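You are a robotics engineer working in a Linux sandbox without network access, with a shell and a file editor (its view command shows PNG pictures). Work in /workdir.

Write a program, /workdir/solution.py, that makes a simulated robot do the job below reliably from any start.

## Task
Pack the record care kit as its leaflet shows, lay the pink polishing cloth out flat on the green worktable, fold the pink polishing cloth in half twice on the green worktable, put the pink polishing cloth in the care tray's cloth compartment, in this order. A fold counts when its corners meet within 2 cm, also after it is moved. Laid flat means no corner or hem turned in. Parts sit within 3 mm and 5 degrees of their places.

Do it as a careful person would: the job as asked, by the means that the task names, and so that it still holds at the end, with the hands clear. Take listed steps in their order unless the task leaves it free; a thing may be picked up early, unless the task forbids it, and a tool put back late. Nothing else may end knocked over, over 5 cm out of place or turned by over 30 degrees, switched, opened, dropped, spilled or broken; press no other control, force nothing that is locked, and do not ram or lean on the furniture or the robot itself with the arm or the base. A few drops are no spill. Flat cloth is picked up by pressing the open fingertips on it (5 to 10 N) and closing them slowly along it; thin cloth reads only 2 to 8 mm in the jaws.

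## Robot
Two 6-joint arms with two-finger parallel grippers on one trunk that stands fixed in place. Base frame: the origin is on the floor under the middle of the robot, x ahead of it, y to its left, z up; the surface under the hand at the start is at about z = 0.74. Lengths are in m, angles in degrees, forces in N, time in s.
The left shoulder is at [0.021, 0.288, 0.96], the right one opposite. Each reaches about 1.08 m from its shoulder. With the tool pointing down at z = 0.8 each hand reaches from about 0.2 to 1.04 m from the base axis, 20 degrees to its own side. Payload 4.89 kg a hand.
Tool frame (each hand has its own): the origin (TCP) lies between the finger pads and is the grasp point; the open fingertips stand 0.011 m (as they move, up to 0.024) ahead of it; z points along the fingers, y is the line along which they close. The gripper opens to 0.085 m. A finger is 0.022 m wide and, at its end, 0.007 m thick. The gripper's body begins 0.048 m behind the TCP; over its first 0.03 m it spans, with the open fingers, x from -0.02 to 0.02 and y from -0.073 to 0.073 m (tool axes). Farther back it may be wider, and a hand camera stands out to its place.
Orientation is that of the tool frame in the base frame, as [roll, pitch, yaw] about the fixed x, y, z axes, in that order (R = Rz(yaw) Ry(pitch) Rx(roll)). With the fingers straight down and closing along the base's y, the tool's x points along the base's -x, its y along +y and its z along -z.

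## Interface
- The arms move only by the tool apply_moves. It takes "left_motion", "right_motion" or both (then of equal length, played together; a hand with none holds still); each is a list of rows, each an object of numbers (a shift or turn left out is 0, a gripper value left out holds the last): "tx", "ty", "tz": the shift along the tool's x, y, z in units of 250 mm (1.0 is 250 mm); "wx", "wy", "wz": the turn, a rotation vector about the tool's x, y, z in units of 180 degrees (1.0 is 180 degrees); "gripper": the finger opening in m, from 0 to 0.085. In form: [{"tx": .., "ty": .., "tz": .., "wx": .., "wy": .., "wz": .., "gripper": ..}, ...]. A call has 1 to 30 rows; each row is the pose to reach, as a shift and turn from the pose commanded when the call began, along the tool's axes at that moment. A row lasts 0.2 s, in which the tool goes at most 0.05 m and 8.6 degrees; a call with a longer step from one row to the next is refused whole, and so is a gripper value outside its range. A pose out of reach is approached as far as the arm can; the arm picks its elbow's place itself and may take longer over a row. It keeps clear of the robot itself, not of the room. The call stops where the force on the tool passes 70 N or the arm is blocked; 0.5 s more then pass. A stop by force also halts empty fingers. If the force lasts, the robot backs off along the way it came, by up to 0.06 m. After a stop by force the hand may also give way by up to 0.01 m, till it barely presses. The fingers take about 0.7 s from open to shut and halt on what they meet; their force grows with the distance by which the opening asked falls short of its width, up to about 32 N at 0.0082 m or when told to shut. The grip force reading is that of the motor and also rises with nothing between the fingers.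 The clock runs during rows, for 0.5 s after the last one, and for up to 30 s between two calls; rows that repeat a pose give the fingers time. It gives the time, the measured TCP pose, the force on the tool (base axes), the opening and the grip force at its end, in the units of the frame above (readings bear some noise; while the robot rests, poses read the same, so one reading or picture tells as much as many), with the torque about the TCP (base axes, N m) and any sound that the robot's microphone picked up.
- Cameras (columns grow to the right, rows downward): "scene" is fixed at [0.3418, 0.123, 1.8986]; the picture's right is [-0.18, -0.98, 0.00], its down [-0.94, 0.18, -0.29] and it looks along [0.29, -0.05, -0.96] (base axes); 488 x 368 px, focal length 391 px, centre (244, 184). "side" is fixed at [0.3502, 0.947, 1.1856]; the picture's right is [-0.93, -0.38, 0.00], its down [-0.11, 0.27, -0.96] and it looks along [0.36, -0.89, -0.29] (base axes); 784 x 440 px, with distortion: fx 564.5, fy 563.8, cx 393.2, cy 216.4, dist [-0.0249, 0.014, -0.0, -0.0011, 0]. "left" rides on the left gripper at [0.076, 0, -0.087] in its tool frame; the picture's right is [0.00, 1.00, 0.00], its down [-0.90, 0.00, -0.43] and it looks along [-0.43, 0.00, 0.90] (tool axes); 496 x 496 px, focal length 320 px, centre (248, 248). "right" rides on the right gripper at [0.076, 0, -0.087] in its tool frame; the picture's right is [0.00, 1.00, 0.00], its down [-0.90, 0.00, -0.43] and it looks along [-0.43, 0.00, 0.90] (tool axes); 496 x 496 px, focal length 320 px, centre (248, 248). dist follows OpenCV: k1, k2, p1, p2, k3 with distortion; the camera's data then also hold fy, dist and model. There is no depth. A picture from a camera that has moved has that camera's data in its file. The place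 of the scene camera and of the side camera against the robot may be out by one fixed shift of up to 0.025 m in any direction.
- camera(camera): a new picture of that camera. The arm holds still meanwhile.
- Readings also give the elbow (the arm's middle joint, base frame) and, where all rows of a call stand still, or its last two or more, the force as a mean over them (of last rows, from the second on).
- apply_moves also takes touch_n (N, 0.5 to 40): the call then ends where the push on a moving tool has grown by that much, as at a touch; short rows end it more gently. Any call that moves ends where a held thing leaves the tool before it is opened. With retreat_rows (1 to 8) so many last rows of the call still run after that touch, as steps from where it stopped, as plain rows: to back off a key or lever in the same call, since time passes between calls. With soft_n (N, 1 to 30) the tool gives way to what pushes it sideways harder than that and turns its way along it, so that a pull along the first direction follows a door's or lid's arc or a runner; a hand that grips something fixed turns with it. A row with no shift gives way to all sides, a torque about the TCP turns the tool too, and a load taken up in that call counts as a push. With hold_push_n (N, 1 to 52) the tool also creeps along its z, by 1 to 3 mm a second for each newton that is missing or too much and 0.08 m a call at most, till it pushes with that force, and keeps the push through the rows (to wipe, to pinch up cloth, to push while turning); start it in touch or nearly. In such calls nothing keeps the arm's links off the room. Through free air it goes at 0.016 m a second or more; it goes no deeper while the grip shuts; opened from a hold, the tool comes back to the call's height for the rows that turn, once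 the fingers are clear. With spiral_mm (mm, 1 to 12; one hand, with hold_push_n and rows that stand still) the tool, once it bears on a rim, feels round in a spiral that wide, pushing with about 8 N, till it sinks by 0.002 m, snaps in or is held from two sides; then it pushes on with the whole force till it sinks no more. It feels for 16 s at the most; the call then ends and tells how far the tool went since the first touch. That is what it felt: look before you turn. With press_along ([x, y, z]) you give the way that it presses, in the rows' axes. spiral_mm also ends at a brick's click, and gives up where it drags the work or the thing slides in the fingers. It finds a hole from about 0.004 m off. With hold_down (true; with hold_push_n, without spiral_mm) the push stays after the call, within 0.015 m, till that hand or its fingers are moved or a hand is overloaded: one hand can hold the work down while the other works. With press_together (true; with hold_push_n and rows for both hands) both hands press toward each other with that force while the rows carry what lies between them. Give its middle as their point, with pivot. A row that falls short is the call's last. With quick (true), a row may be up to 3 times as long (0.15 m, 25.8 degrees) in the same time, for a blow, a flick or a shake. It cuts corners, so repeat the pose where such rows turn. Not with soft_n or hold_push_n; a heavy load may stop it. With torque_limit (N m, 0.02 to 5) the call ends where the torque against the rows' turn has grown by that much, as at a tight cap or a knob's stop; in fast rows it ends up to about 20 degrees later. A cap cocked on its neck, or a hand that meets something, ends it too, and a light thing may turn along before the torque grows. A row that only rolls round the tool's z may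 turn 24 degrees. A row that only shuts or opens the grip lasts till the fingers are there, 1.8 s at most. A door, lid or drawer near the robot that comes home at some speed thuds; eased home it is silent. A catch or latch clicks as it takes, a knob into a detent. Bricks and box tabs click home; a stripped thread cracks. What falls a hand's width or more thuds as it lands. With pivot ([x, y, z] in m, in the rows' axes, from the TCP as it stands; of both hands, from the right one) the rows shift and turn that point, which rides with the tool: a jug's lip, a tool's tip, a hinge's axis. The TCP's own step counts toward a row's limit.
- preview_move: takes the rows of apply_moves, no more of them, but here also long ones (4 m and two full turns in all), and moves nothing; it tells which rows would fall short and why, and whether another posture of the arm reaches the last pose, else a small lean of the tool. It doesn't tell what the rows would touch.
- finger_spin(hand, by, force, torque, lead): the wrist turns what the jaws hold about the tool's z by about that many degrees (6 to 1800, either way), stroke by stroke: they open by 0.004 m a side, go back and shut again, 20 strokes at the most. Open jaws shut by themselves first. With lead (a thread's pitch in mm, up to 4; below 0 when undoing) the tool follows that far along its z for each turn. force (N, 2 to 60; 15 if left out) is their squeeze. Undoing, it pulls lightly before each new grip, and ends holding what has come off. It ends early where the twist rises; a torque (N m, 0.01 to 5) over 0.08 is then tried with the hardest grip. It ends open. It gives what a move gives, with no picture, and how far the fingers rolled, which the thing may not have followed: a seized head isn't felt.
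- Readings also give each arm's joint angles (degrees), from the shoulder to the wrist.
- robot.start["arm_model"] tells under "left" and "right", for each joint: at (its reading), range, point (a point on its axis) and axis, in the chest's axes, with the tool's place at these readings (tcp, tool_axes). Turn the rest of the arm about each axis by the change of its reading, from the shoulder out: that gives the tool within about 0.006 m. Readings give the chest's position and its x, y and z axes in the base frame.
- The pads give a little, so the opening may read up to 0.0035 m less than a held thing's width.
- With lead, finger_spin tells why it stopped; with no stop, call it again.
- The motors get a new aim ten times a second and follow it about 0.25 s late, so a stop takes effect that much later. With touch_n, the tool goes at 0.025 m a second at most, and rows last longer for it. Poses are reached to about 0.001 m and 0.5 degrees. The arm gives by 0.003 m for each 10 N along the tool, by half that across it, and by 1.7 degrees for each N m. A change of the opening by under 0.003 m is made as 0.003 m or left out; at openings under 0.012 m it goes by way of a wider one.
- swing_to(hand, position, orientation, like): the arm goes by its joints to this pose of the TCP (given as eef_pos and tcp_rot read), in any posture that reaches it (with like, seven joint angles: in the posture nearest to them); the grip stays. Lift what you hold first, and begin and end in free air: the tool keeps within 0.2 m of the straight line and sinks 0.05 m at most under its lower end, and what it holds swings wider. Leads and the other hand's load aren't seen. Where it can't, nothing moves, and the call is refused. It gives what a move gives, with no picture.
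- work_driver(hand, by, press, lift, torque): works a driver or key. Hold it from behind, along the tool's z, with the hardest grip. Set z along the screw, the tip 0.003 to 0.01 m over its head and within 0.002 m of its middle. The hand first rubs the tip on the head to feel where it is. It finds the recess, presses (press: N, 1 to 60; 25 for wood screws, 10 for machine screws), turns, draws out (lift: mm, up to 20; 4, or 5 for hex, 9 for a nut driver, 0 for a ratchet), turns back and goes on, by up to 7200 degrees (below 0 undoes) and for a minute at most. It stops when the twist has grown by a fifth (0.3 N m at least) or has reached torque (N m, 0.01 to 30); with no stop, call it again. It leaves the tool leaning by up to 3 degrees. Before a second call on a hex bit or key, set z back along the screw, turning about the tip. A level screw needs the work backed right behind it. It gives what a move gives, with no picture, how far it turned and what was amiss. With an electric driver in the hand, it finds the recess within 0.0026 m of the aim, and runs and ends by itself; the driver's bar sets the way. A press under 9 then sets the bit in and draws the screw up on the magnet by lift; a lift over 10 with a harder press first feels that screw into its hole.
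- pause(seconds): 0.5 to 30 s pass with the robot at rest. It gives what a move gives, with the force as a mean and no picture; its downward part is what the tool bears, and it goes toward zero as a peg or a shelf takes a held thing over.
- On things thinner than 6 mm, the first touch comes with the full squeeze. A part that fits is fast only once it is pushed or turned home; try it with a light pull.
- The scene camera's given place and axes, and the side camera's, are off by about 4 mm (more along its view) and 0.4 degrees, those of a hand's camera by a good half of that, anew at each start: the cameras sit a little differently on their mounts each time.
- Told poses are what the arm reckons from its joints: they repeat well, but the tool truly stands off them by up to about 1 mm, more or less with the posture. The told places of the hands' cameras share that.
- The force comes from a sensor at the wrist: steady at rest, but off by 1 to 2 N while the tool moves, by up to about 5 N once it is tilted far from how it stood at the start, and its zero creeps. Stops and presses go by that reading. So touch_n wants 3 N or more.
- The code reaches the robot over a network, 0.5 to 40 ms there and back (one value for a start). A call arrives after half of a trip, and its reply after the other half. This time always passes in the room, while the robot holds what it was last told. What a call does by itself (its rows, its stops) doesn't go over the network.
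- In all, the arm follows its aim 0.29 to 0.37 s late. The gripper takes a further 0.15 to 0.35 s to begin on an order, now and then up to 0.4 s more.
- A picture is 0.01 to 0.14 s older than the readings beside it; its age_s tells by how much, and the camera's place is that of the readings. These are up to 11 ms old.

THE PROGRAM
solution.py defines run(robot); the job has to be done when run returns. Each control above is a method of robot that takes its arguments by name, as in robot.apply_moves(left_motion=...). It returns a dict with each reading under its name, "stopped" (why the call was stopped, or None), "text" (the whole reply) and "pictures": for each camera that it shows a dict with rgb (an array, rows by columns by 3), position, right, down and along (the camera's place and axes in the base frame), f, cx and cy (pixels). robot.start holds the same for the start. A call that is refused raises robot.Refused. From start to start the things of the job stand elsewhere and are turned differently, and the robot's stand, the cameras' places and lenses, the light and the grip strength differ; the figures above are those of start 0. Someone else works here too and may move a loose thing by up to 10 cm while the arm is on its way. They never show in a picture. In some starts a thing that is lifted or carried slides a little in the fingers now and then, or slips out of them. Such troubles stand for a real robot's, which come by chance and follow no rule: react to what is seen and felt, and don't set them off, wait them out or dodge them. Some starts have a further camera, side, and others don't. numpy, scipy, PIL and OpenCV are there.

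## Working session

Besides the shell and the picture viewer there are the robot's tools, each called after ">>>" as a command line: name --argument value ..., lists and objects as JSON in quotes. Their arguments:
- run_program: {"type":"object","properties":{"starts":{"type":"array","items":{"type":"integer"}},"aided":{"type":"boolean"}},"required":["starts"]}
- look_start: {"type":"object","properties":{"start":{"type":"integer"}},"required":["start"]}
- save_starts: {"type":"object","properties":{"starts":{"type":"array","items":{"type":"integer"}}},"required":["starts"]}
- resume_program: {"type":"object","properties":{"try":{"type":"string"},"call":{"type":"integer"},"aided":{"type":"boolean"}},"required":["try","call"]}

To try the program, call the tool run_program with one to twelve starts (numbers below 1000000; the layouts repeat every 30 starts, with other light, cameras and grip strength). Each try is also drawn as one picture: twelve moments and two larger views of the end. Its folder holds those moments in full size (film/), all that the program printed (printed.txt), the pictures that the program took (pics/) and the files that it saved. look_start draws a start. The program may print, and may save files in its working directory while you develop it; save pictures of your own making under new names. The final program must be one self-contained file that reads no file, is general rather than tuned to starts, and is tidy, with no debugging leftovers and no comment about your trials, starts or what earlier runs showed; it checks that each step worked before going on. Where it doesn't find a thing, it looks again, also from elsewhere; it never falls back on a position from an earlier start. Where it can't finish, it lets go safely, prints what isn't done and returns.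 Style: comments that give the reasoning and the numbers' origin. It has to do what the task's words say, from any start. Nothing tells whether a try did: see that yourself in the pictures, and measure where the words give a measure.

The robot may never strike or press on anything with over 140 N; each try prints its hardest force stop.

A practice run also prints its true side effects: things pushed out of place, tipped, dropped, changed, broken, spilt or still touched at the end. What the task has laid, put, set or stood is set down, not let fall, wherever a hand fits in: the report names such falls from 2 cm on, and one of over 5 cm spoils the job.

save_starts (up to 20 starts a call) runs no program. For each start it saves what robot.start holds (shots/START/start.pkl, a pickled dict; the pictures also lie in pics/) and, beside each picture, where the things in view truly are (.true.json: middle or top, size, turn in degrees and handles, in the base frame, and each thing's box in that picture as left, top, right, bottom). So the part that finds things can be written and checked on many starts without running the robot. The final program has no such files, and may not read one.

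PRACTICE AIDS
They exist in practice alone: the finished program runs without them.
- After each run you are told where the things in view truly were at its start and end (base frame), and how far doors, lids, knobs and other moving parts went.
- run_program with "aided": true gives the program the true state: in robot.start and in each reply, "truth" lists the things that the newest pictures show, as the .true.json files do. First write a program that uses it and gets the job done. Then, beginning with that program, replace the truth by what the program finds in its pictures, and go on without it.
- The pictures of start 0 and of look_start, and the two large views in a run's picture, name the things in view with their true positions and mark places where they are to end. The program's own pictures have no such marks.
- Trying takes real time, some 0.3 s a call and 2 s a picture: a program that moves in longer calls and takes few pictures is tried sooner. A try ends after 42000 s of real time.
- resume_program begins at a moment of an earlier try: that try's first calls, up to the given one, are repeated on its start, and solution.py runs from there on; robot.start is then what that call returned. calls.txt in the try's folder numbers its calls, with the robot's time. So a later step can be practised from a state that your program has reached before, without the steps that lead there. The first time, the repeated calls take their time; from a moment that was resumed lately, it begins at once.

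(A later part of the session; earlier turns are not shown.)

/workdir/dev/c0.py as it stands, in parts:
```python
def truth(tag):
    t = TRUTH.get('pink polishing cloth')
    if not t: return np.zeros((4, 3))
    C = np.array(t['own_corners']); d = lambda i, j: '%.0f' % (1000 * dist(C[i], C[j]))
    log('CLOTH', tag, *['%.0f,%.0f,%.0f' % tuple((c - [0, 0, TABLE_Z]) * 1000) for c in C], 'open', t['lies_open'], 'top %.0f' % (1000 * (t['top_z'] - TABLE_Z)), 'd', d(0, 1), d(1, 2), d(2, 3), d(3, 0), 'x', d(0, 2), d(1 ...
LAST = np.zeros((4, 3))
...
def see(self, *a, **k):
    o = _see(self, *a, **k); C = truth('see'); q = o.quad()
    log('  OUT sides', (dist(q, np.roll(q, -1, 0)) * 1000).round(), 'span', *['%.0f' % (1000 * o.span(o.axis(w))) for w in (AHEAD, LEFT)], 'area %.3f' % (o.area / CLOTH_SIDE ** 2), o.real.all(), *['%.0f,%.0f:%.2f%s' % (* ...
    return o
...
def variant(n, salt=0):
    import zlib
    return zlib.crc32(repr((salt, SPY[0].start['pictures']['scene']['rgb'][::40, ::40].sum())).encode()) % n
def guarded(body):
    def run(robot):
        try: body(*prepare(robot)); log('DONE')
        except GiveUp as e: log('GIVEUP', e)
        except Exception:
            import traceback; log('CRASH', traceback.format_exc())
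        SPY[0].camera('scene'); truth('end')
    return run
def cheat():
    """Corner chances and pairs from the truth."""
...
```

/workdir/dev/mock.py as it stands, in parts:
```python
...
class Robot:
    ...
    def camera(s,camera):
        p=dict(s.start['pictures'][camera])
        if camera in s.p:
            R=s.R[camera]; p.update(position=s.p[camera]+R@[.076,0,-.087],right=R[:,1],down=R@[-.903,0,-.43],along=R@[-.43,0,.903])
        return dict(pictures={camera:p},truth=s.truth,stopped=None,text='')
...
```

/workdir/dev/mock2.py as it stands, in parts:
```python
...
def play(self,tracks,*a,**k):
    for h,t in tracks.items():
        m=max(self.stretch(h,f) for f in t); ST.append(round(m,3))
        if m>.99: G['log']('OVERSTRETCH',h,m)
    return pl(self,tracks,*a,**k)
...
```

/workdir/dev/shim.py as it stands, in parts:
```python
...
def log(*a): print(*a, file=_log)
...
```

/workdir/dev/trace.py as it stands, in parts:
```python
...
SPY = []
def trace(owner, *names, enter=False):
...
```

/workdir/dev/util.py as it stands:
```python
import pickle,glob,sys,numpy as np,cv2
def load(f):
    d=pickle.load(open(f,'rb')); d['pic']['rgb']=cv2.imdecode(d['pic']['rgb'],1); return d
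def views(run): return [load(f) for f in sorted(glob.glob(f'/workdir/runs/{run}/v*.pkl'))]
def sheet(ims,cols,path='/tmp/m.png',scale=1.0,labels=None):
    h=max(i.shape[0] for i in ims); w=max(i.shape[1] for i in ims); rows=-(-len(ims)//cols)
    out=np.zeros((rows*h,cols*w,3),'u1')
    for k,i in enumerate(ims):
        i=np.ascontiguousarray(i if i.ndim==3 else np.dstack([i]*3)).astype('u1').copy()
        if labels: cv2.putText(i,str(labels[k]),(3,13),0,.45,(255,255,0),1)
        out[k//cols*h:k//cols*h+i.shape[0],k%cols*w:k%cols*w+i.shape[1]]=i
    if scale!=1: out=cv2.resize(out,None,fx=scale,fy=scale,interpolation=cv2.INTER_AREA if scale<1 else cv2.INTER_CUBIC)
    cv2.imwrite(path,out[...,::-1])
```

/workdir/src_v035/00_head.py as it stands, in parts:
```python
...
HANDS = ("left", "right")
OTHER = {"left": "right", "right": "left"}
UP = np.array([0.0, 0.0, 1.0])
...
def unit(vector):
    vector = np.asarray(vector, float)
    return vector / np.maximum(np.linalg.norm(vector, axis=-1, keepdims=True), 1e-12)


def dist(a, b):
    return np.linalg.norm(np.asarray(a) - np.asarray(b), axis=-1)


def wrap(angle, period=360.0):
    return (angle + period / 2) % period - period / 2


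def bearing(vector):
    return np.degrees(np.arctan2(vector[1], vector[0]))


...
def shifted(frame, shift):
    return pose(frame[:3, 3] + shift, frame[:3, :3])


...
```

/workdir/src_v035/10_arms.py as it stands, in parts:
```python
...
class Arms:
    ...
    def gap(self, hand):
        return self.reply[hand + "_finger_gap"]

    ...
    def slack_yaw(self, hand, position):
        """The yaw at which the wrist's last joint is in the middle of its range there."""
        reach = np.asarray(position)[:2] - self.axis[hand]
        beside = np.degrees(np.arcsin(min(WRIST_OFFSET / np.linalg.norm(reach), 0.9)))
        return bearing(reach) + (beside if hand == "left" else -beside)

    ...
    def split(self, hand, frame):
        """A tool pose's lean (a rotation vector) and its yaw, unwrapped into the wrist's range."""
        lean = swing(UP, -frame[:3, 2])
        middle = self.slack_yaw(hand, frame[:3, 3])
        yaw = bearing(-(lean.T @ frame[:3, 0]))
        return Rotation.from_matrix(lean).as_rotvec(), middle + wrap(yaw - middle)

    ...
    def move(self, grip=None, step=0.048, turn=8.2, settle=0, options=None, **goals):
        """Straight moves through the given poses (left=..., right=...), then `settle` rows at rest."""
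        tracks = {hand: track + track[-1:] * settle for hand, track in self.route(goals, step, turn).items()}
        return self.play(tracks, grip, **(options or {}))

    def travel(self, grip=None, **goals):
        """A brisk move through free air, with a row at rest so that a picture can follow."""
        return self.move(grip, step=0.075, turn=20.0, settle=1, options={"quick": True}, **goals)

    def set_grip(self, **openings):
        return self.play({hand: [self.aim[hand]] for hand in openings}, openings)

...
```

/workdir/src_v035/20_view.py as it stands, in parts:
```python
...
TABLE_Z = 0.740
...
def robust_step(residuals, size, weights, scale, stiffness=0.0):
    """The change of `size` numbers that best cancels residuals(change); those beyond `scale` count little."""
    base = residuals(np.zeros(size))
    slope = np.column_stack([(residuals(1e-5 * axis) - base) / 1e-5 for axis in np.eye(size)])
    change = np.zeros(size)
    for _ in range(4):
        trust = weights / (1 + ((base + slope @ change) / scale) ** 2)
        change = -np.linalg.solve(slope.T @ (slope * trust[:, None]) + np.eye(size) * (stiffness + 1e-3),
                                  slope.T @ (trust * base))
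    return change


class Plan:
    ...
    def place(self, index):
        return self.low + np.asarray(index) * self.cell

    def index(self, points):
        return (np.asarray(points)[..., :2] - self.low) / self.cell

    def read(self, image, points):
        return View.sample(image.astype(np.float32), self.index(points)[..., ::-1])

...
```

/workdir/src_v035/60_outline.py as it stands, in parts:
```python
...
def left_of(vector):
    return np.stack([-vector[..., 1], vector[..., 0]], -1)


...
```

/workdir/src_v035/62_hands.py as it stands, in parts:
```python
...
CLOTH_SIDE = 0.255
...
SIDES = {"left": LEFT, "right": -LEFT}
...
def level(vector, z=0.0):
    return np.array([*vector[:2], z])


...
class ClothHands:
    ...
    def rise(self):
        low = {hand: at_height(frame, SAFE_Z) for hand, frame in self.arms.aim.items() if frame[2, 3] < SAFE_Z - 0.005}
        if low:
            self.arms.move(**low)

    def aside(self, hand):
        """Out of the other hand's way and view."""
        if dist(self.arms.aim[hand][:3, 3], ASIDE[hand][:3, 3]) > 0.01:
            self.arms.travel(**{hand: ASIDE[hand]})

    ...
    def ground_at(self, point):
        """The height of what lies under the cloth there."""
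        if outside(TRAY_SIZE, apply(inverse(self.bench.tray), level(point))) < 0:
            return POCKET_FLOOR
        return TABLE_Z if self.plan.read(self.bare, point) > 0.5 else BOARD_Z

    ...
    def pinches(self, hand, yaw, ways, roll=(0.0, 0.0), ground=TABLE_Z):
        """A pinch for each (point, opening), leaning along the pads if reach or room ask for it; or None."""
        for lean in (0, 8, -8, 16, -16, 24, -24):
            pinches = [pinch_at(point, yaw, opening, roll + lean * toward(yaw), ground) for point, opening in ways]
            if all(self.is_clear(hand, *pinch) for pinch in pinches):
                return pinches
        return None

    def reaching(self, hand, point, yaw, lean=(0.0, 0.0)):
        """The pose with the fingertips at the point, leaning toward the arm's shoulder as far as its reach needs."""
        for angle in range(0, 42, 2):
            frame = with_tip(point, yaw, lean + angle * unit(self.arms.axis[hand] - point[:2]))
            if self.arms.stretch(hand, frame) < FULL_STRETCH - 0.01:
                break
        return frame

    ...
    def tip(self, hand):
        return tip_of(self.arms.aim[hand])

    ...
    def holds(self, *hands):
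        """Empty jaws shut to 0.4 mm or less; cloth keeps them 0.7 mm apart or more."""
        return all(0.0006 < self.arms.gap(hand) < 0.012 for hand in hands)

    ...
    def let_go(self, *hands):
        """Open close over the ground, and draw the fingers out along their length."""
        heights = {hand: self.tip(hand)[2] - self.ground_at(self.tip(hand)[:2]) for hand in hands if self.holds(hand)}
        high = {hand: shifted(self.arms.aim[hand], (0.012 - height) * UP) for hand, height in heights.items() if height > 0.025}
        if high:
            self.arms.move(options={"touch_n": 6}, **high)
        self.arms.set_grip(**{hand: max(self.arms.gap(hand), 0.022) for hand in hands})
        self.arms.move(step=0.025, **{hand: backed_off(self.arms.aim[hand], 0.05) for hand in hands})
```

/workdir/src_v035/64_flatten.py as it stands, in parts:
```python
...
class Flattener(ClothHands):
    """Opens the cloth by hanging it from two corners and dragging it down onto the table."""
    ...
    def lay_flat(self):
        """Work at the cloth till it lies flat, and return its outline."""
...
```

View /tmp/m.png

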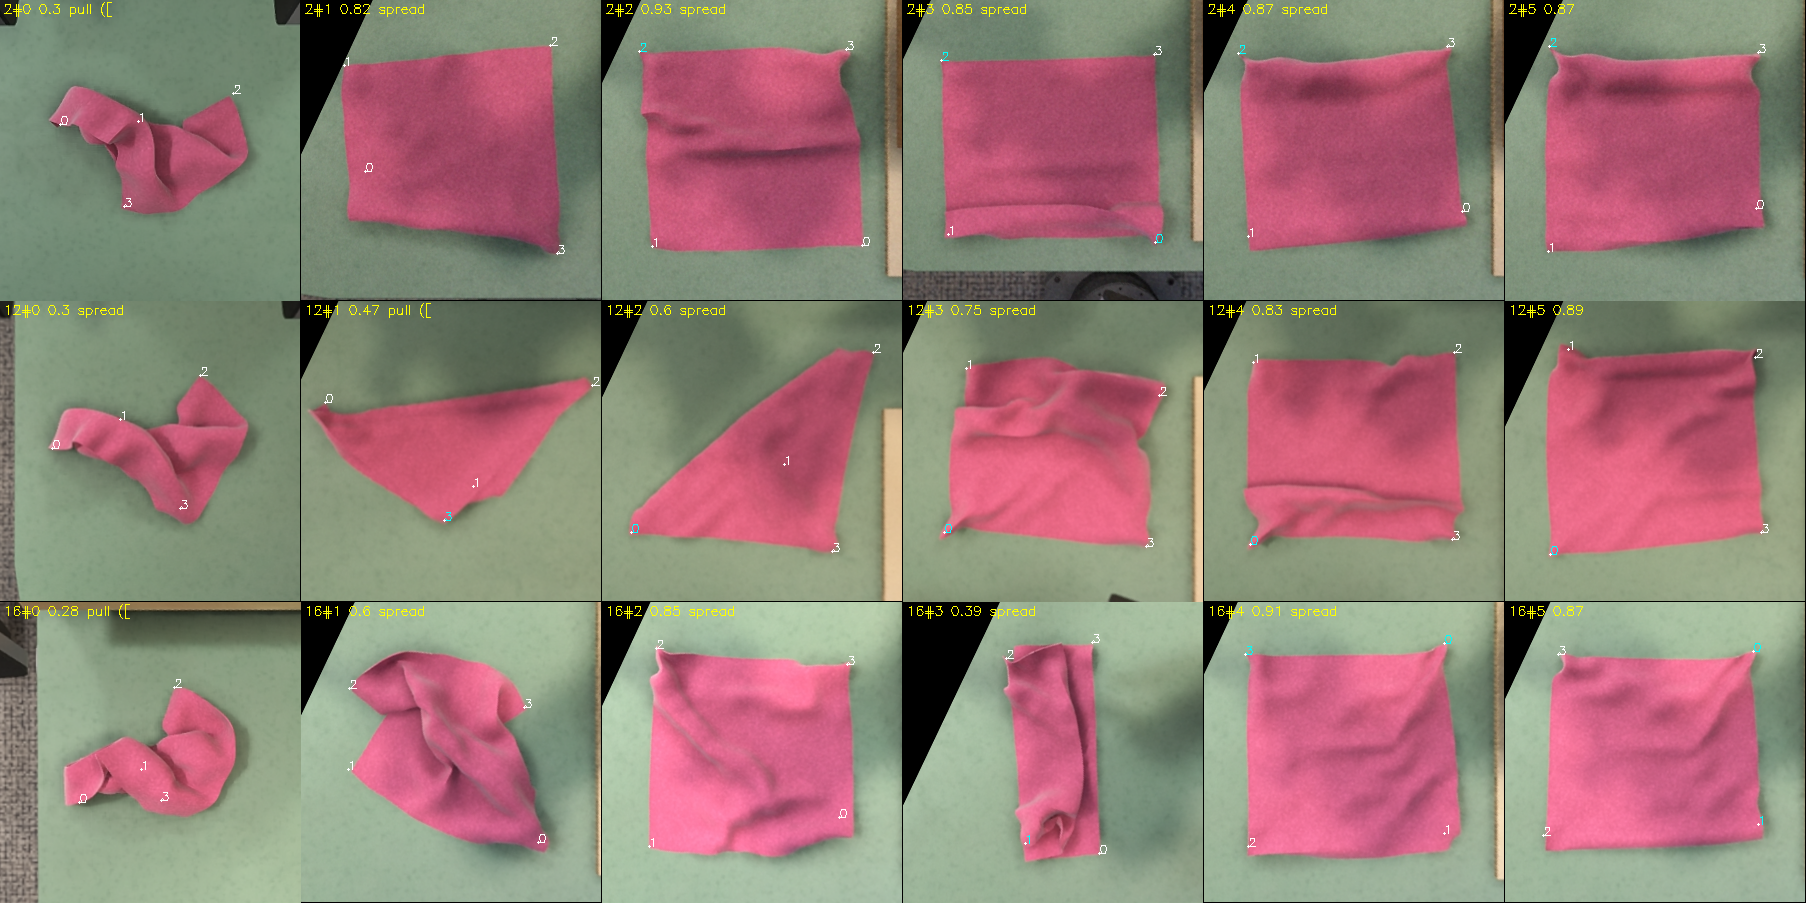

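```bash
cd /workdir/dev && grep -E "pic v.*(side|left|right) spread" ../runs/036_start2/log.txt | sed 's/.*pic v0*//; s/ spread.*//' | head -18 | paste -sd' '; python - <<'E'
from util import *
import re
run='036_start2'; L=open(f'/workdir/runs/{run}/log.txt').read().split('\n')
ps=[(int(m[1]),m[2]) for l in L for m in [re.search(r'pic v(\d+) (side|left|right) spread',l)] if m]
ims=[];lab=[]
for k,(n,c) in enumerate(ps[:18]):
    if k%6==1: continue
    im=load(f'/workdir/runs/{run}/v{n:03d}.pkl')['pic']['rgb']
    if c=='side':
        r,g,b=np.moveaxis(im.astype(float)+10,-1,0); m=ndimage.binary_opening((r>1.35*g)&(b>g)&(r>1.15*b),iterations=3); lb,_=ndimage.label(m); sz=np.bincount(lb.ravel())[1:]
        y,x=map(int,ndimage.center_of_mass(lb==sz.argmax()+1)); y=np.clip(y,150,290); x=np.clip(x,150,634); im=im[y-150:y+150,x-150:x+150]
    else: im=im[130:430,98:398]
    ims.append((255*(im/255.)**0.7).astype('u1')); lab.append(f'{n} {c}')
sheet(ims,5,scale=1.2,labels=lab)
E
```

```text
23 side 25 side 26 side 27 side 28 left 29 right 34 side 36 side 37 side 38 side 39 left 40 right 45 side 47 side 48 side 49 side 50 left 51 rightTraceback (most recent call last):
  File "<stdin>", line 10, in <module>
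NameError: name 'ndimage' is not defined
```

View /tmp/m.png

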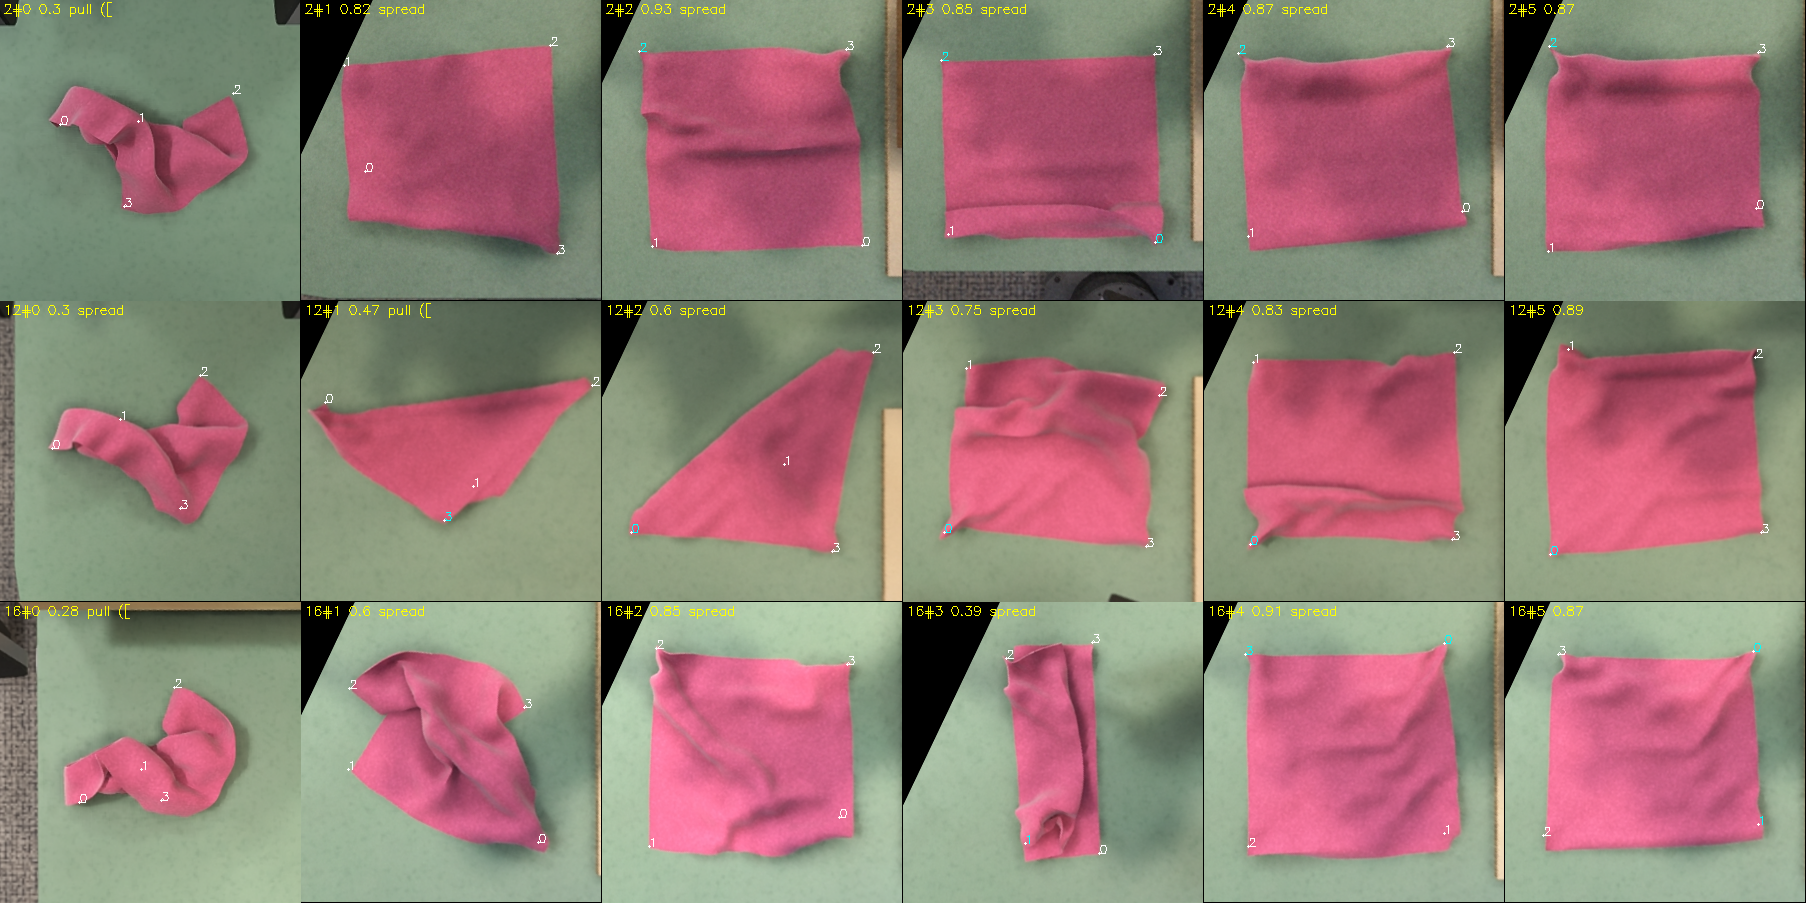

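```bash
cd /workdir/dev && cat > zs.py <<'E'
"""zs.py cols scale RUN:n,n-m : pictures cropped about the cloth"""
import sys; from util import *; from scipy import ndimage
def crop(run,n,h=150):
    d=load(f'/workdir/runs/{run}/v{n:03d}.pkl'); im=d['pic']['rgb']; H,W=im.shape[:2]
    r,g,b=np.moveaxis(im.astype(float)+10,-1,0); m=ndimage.binary_opening((r>1.35*g)&(b>g)&(r>1.15*b),iterations=2); lb,k=ndimage.label(m)
    y,x=map(int,ndimage.center_of_mass(lb==np.bincount(lb.ravel())[1:].argmax()+1)) if k else (H//2,W//2)
    if d['camera'] in('left','right'): return (255*(im/255.)**0.7).astype('u1')[::1,::1][40:400,68:428].copy() if h>=180 else cv2.resize((255*(im[40:400,68:428]/255.)**0.7).astype('u1'),(2*h,2*h),interpolation=cv2.INTER_AREA)
    y=np.clip(y,h,H-h); x=np.clip(x,h,W-h); return (255*(im[y-h:y+h,x-h:x+h]/255.)**0.7).astype('u1')
if __name__=='__main__':
    ims=[];lab=[]; h=int(sys.argv[3])
    for a in sys.argv[4:]:
        r,ns=a.split(':')
        for n in ns.split(','):
            for k in range(int(n.split('-')[0]),int(n.split('-')[-1])+1): ims.append(crop(r,k,h)); lab.append(f'{r[9:]} v{k}')
    sheet(ims,int(sys.argv[1]),scale=float(sys.argv[2]),labels=lab)
E
python zs.py 5 1.2 150 036_start2:23,26-29,34,37-40,45,48-51
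```

```text
(no output)
```

View /tmp/m.png

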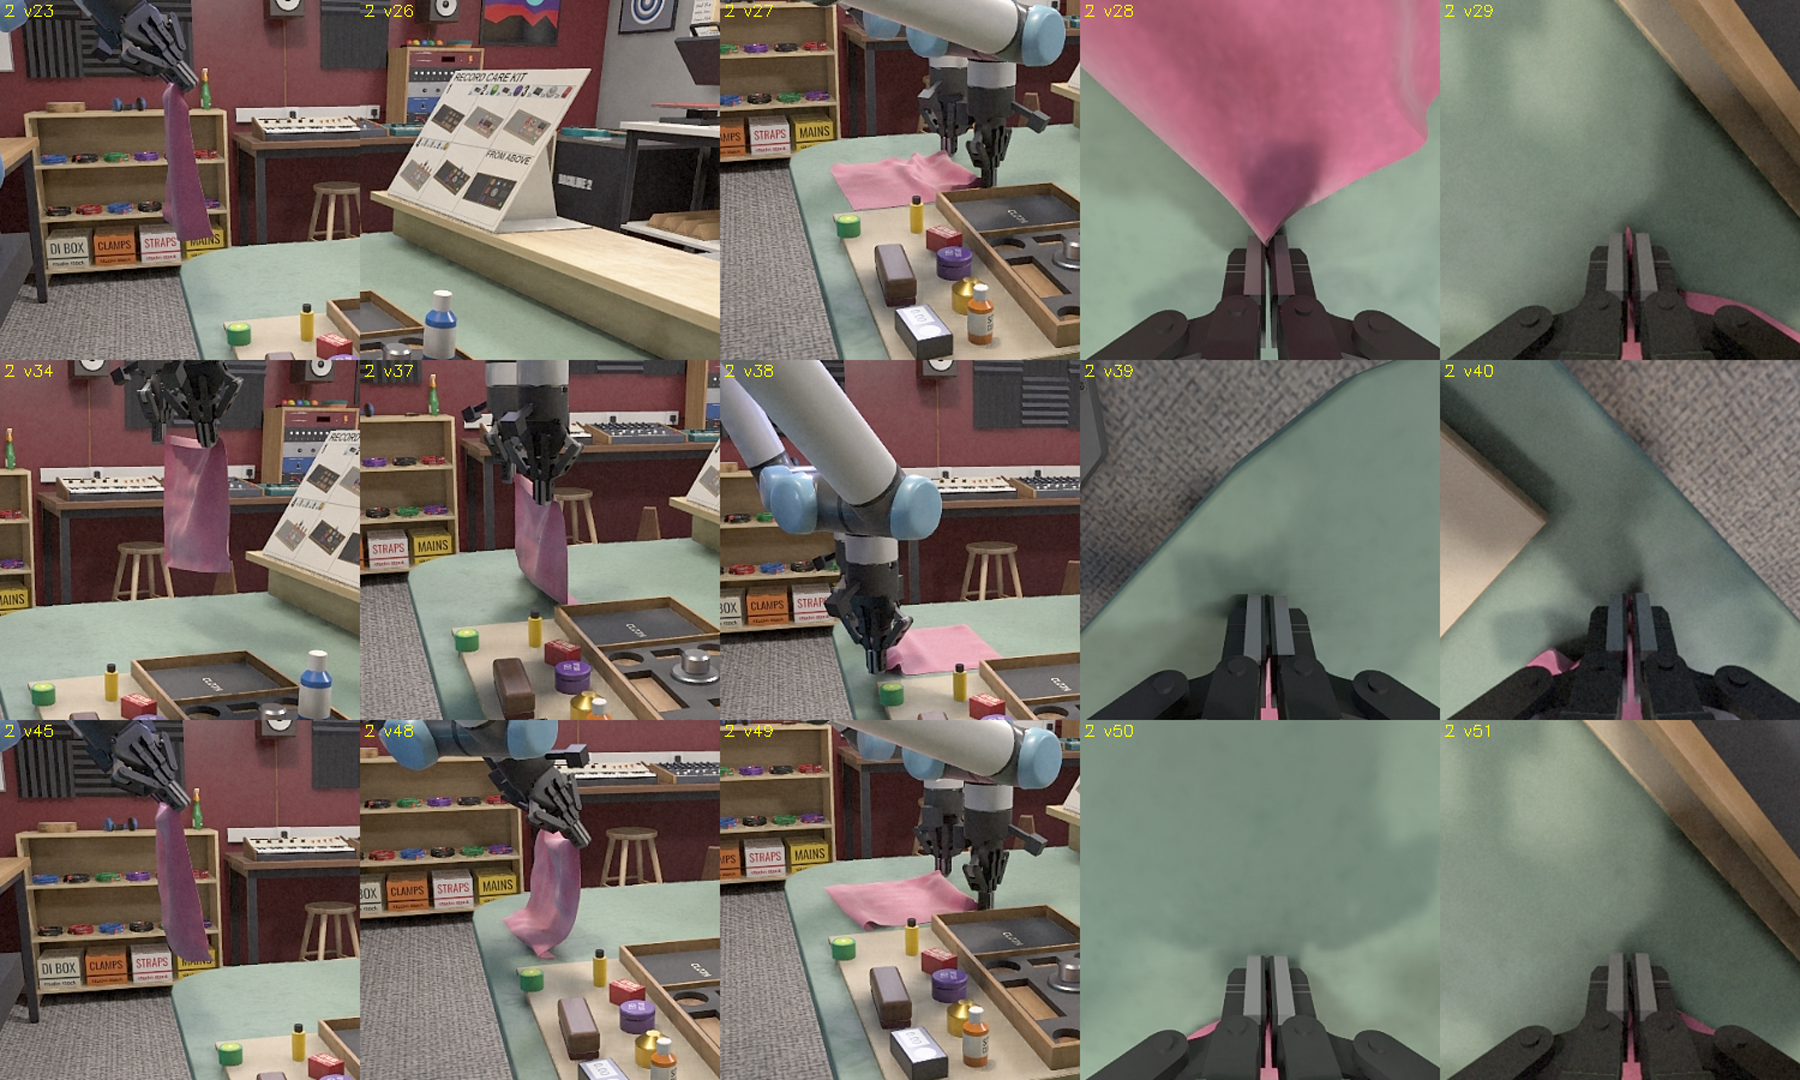

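```bash
cd /workdir && python - <<'E'
p='src/62_hands.py'; s=open(p).read()
old=s[s.index('        heights = {hand: self.tip(hand)[2] - self.ground_at'):s.index('        self.arms.set_grip(**{hand: max(self.arms.gap(hand), 0.022)')]
new='''        for _ in range(4):
            heights = {hand: self.tip(hand)[2] - self.ground_at(self.tip(hand)[:2]) for hand in hands if self.holds(hand)}
            high = {hand: shifted(self.arms.aim[hand], (0.015 - height) * UP) for hand, height in heights.items() if height > 0.028}
            if high:
                self.arms.move(step=0.025, **high)
'''
open(p,'w').write(s.replace(old,new))
E
cat > dev/e2.py <<'E'
cheat()
ASTRIDE = (0.013, 0.060)
Flattener.pinches_for = lambda self, hand, corner, yaw: self.pinches(hand, yaw, [(corner.tip - d * corner.out, o) for d, o in (ASTRIDE, (0.018, 0.070))],
    ground=max(map(self.ground_at, [corner.tip - 0.016 * corner.out + side * left_of(corner.out) for side in (-0.035, 0.035)])))
def finger(self, hand, point, way, lean=0.0, z=0.003):
    yaw = min(bearing(way) + np.array([90, -90]), key=lambda y: abs(wrap(y - self.arms.slack_yaw(hand, point))))
    return self.reaching(hand, level(point, TABLE_Z + z), yaw, lean * way)
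def above(frames, h): return {k: shifted(f, h * UP) for k, f in frames.items()}
def stroke(self, hold, start, end, force):
    way = unit(end - start); wiper = 'left' if way[1] > 0 else 'right'; holder = OTHER[wiper]
    frames = {holder: finger(self, holder, hold, -way, 8.0), wiper: finger(self, wiper, start, way)}
    if min(self.tip(h)[2] for h in HANDS) > TABLE_Z + 0.09:
        self.arms.travel(**{h: shifted(frames[h], level(0.08 * SIDES[h], 0.14)) for h in HANDS})
    ok = self.arms.travel(grip={h: 0.0 for h in HANDS}, **above(frames, 0.05)) and self.arms.move(**above(frames, 0.004))
    if not ok: log('  SHORT'); self.arms.move(**above(self.arms.aim, 0.05)); return
    self.arms.play({holder: [self.arms.aim[holder]] * 3}, hold_push_n=12.0, hold_down=True)
    n = int(dist(start, end) / 0.012) + 1
    self.arms.play({wiper: [self.arms.aim[wiper]] * 3 + [shifted(self.arms.aim[wiper], level(end - start) * k / n) for k in range(1, n + 1)]}, hold_push_n=force)
    self.arms.move(**above(self.arms.aim, 0.05))
def roll_out(self, point, way, length):
    hand = 'left' if point[1] > self.place[1] else 'right'
    frame = finger(self, hand, point, way, z=0.005); self.rise(); self.aside(OTHER[hand])
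    self.arms.travel(grip={hand: 0.0}, **{hand: shifted(frame, 0.10 * UP)}); self.arms.move(**{hand: shifted(frame, 0.004 * UP)})
    n = int(length / 0.010) + 1
    self.arms.play({hand: [self.arms.aim[hand]] * 3 + [shifted(self.arms.aim[hand], level(way) * length * k / n) for k in range(1, n + 1)]}, hold_push_n=6.0)
    self.arms.move(**{hand: shifted(self.arms.aim[hand], 0.05 * UP)})
Flattener.stroke, Flattener.roll_out = stroke, roll_out; trace(Flattener, 'stroke', 'roll_out', enter=True)
SPREADS = [0]; _sp = Flattener.spread
def sp(self, *a): SPREADS[0] += 1; return _sp(self, *a)
Flattener.spread = sp
FLATTEN_ROUNDS = 5
def lies_flat(cloth): return SPREADS[0] > 0 and cloth.area > 0.76 * CLOTH_SIDE ** 2
def iron(f, cloth):
    quad = cloth.quad(); middle = quad.mean(0); force = (3.0, 5.0)[variant(2, 1)]; log('  VAR force', force)
    for k in (0, 2, 1, 3):
        u = unit(quad[k] - middle)
        f.stroke(middle - 0.065 * u, middle + 0.065 * u, middle + 0.20 * u, force); SPY[0].camera('scene'); truth('stroke')
    return f.see()
def body(r, f):
    cloth = iron(f, f.lay_flat())
    for k in range(3):
        depth = [dist(cloth.points, c[:2]).min() for c in LAST]; log('  DEPTH', np.round(depth, 3))
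        if max(depth) < 0.006: break
        for c, d in zip(LAST.copy(), depth):
            if d >= 0.006:
                near = cloth.points[dist(cloth.points, c[:2]) < d + 0.003]; e = near[dist(near, cloth.points.mean(0)).argmax()]; way = unit(c[:2] - e)
                if way @ unit(cloth.middle - e) < 0.3: way = unit(cloth.middle - e)
                f.roll_out(e + 0.009 * way, way, 2 * d + 0.015)
        cloth = f.see()
    if k: iron(f, cloth)
run = guarded(body)
E
dev/build.sh dev/p1.py dev/c0.py dev/e2.py; python dev/mock2.py 8; grep -E "^> |CRASH|Error|OVERS|SHORT|DONE|GIVE" /tmp/mock/log.txt | cut -c1-150 | head -30; grep -oE "real [0-9/]+" runs/036_start2/log.txt | tail -1
```

```text
8 sim time 238 max stretch 0.89
> lay_flat 
> pull ([0.58 0.34],[-0.895  0.445],89.92,0.8681,0)
> draw left,68.16,False
> spread {left,right},{left,right},[1. 0.]
> stroke [0.534 0.154],[0.626 0.246],[0.721 0.341],5
> stroke [0.626 0.246],[0.534 0.154],[0.438 0.059],5
> stroke [0.626 0.154],[0.534 0.246],[0.438 0.341],5
> stroke [0.534 0.246],[0.626 0.154],[0.722 0.059],5
> roll_out [0.7  0.32],[-0.708 -0.706],0.2236
> roll_out [0.7  0.32],[-0.708 -0.706],0.05503
> roll_out [0.699 0.237],[-0.954 -0.299],0.07179
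> roll_out [0.572 0.319],[ 0.069 -0.998],0.03891
> roll_out [0.7  0.32],[-0.708 -0.706],0.2235
> roll_out [0.7  0.32],[-0.708 -0.706],0.0549
> roll_out [0.699 0.237],[-0.954 -0.299],0.0718
> roll_out [0.572 0.319],[ 0.069 -0.998],0.03877
> roll_out [0.7   0.321],[-0.708 -0.706],0.2233
> roll_out [0.7   0.321],[-0.708 -0.706],0.0547
> roll_out [0.699 0.238],[-0.954 -0.299],0.0718
> roll_out [0.572 0.319],[ 0.069 -0.998],0.03856
> stroke [0.534 0.246],[0.626 0.154],[0.722 0.059],5
> stroke [0.626 0.154],[0.534 0.246],[0.439 0.342],5
> stroke [0.534 0.154],[0.626 0.246],[0.722 0.342],5
> stroke [0.626 0.246],[0.534 0.154],[0.439 0.058],5
DONE
real 10/2166
```

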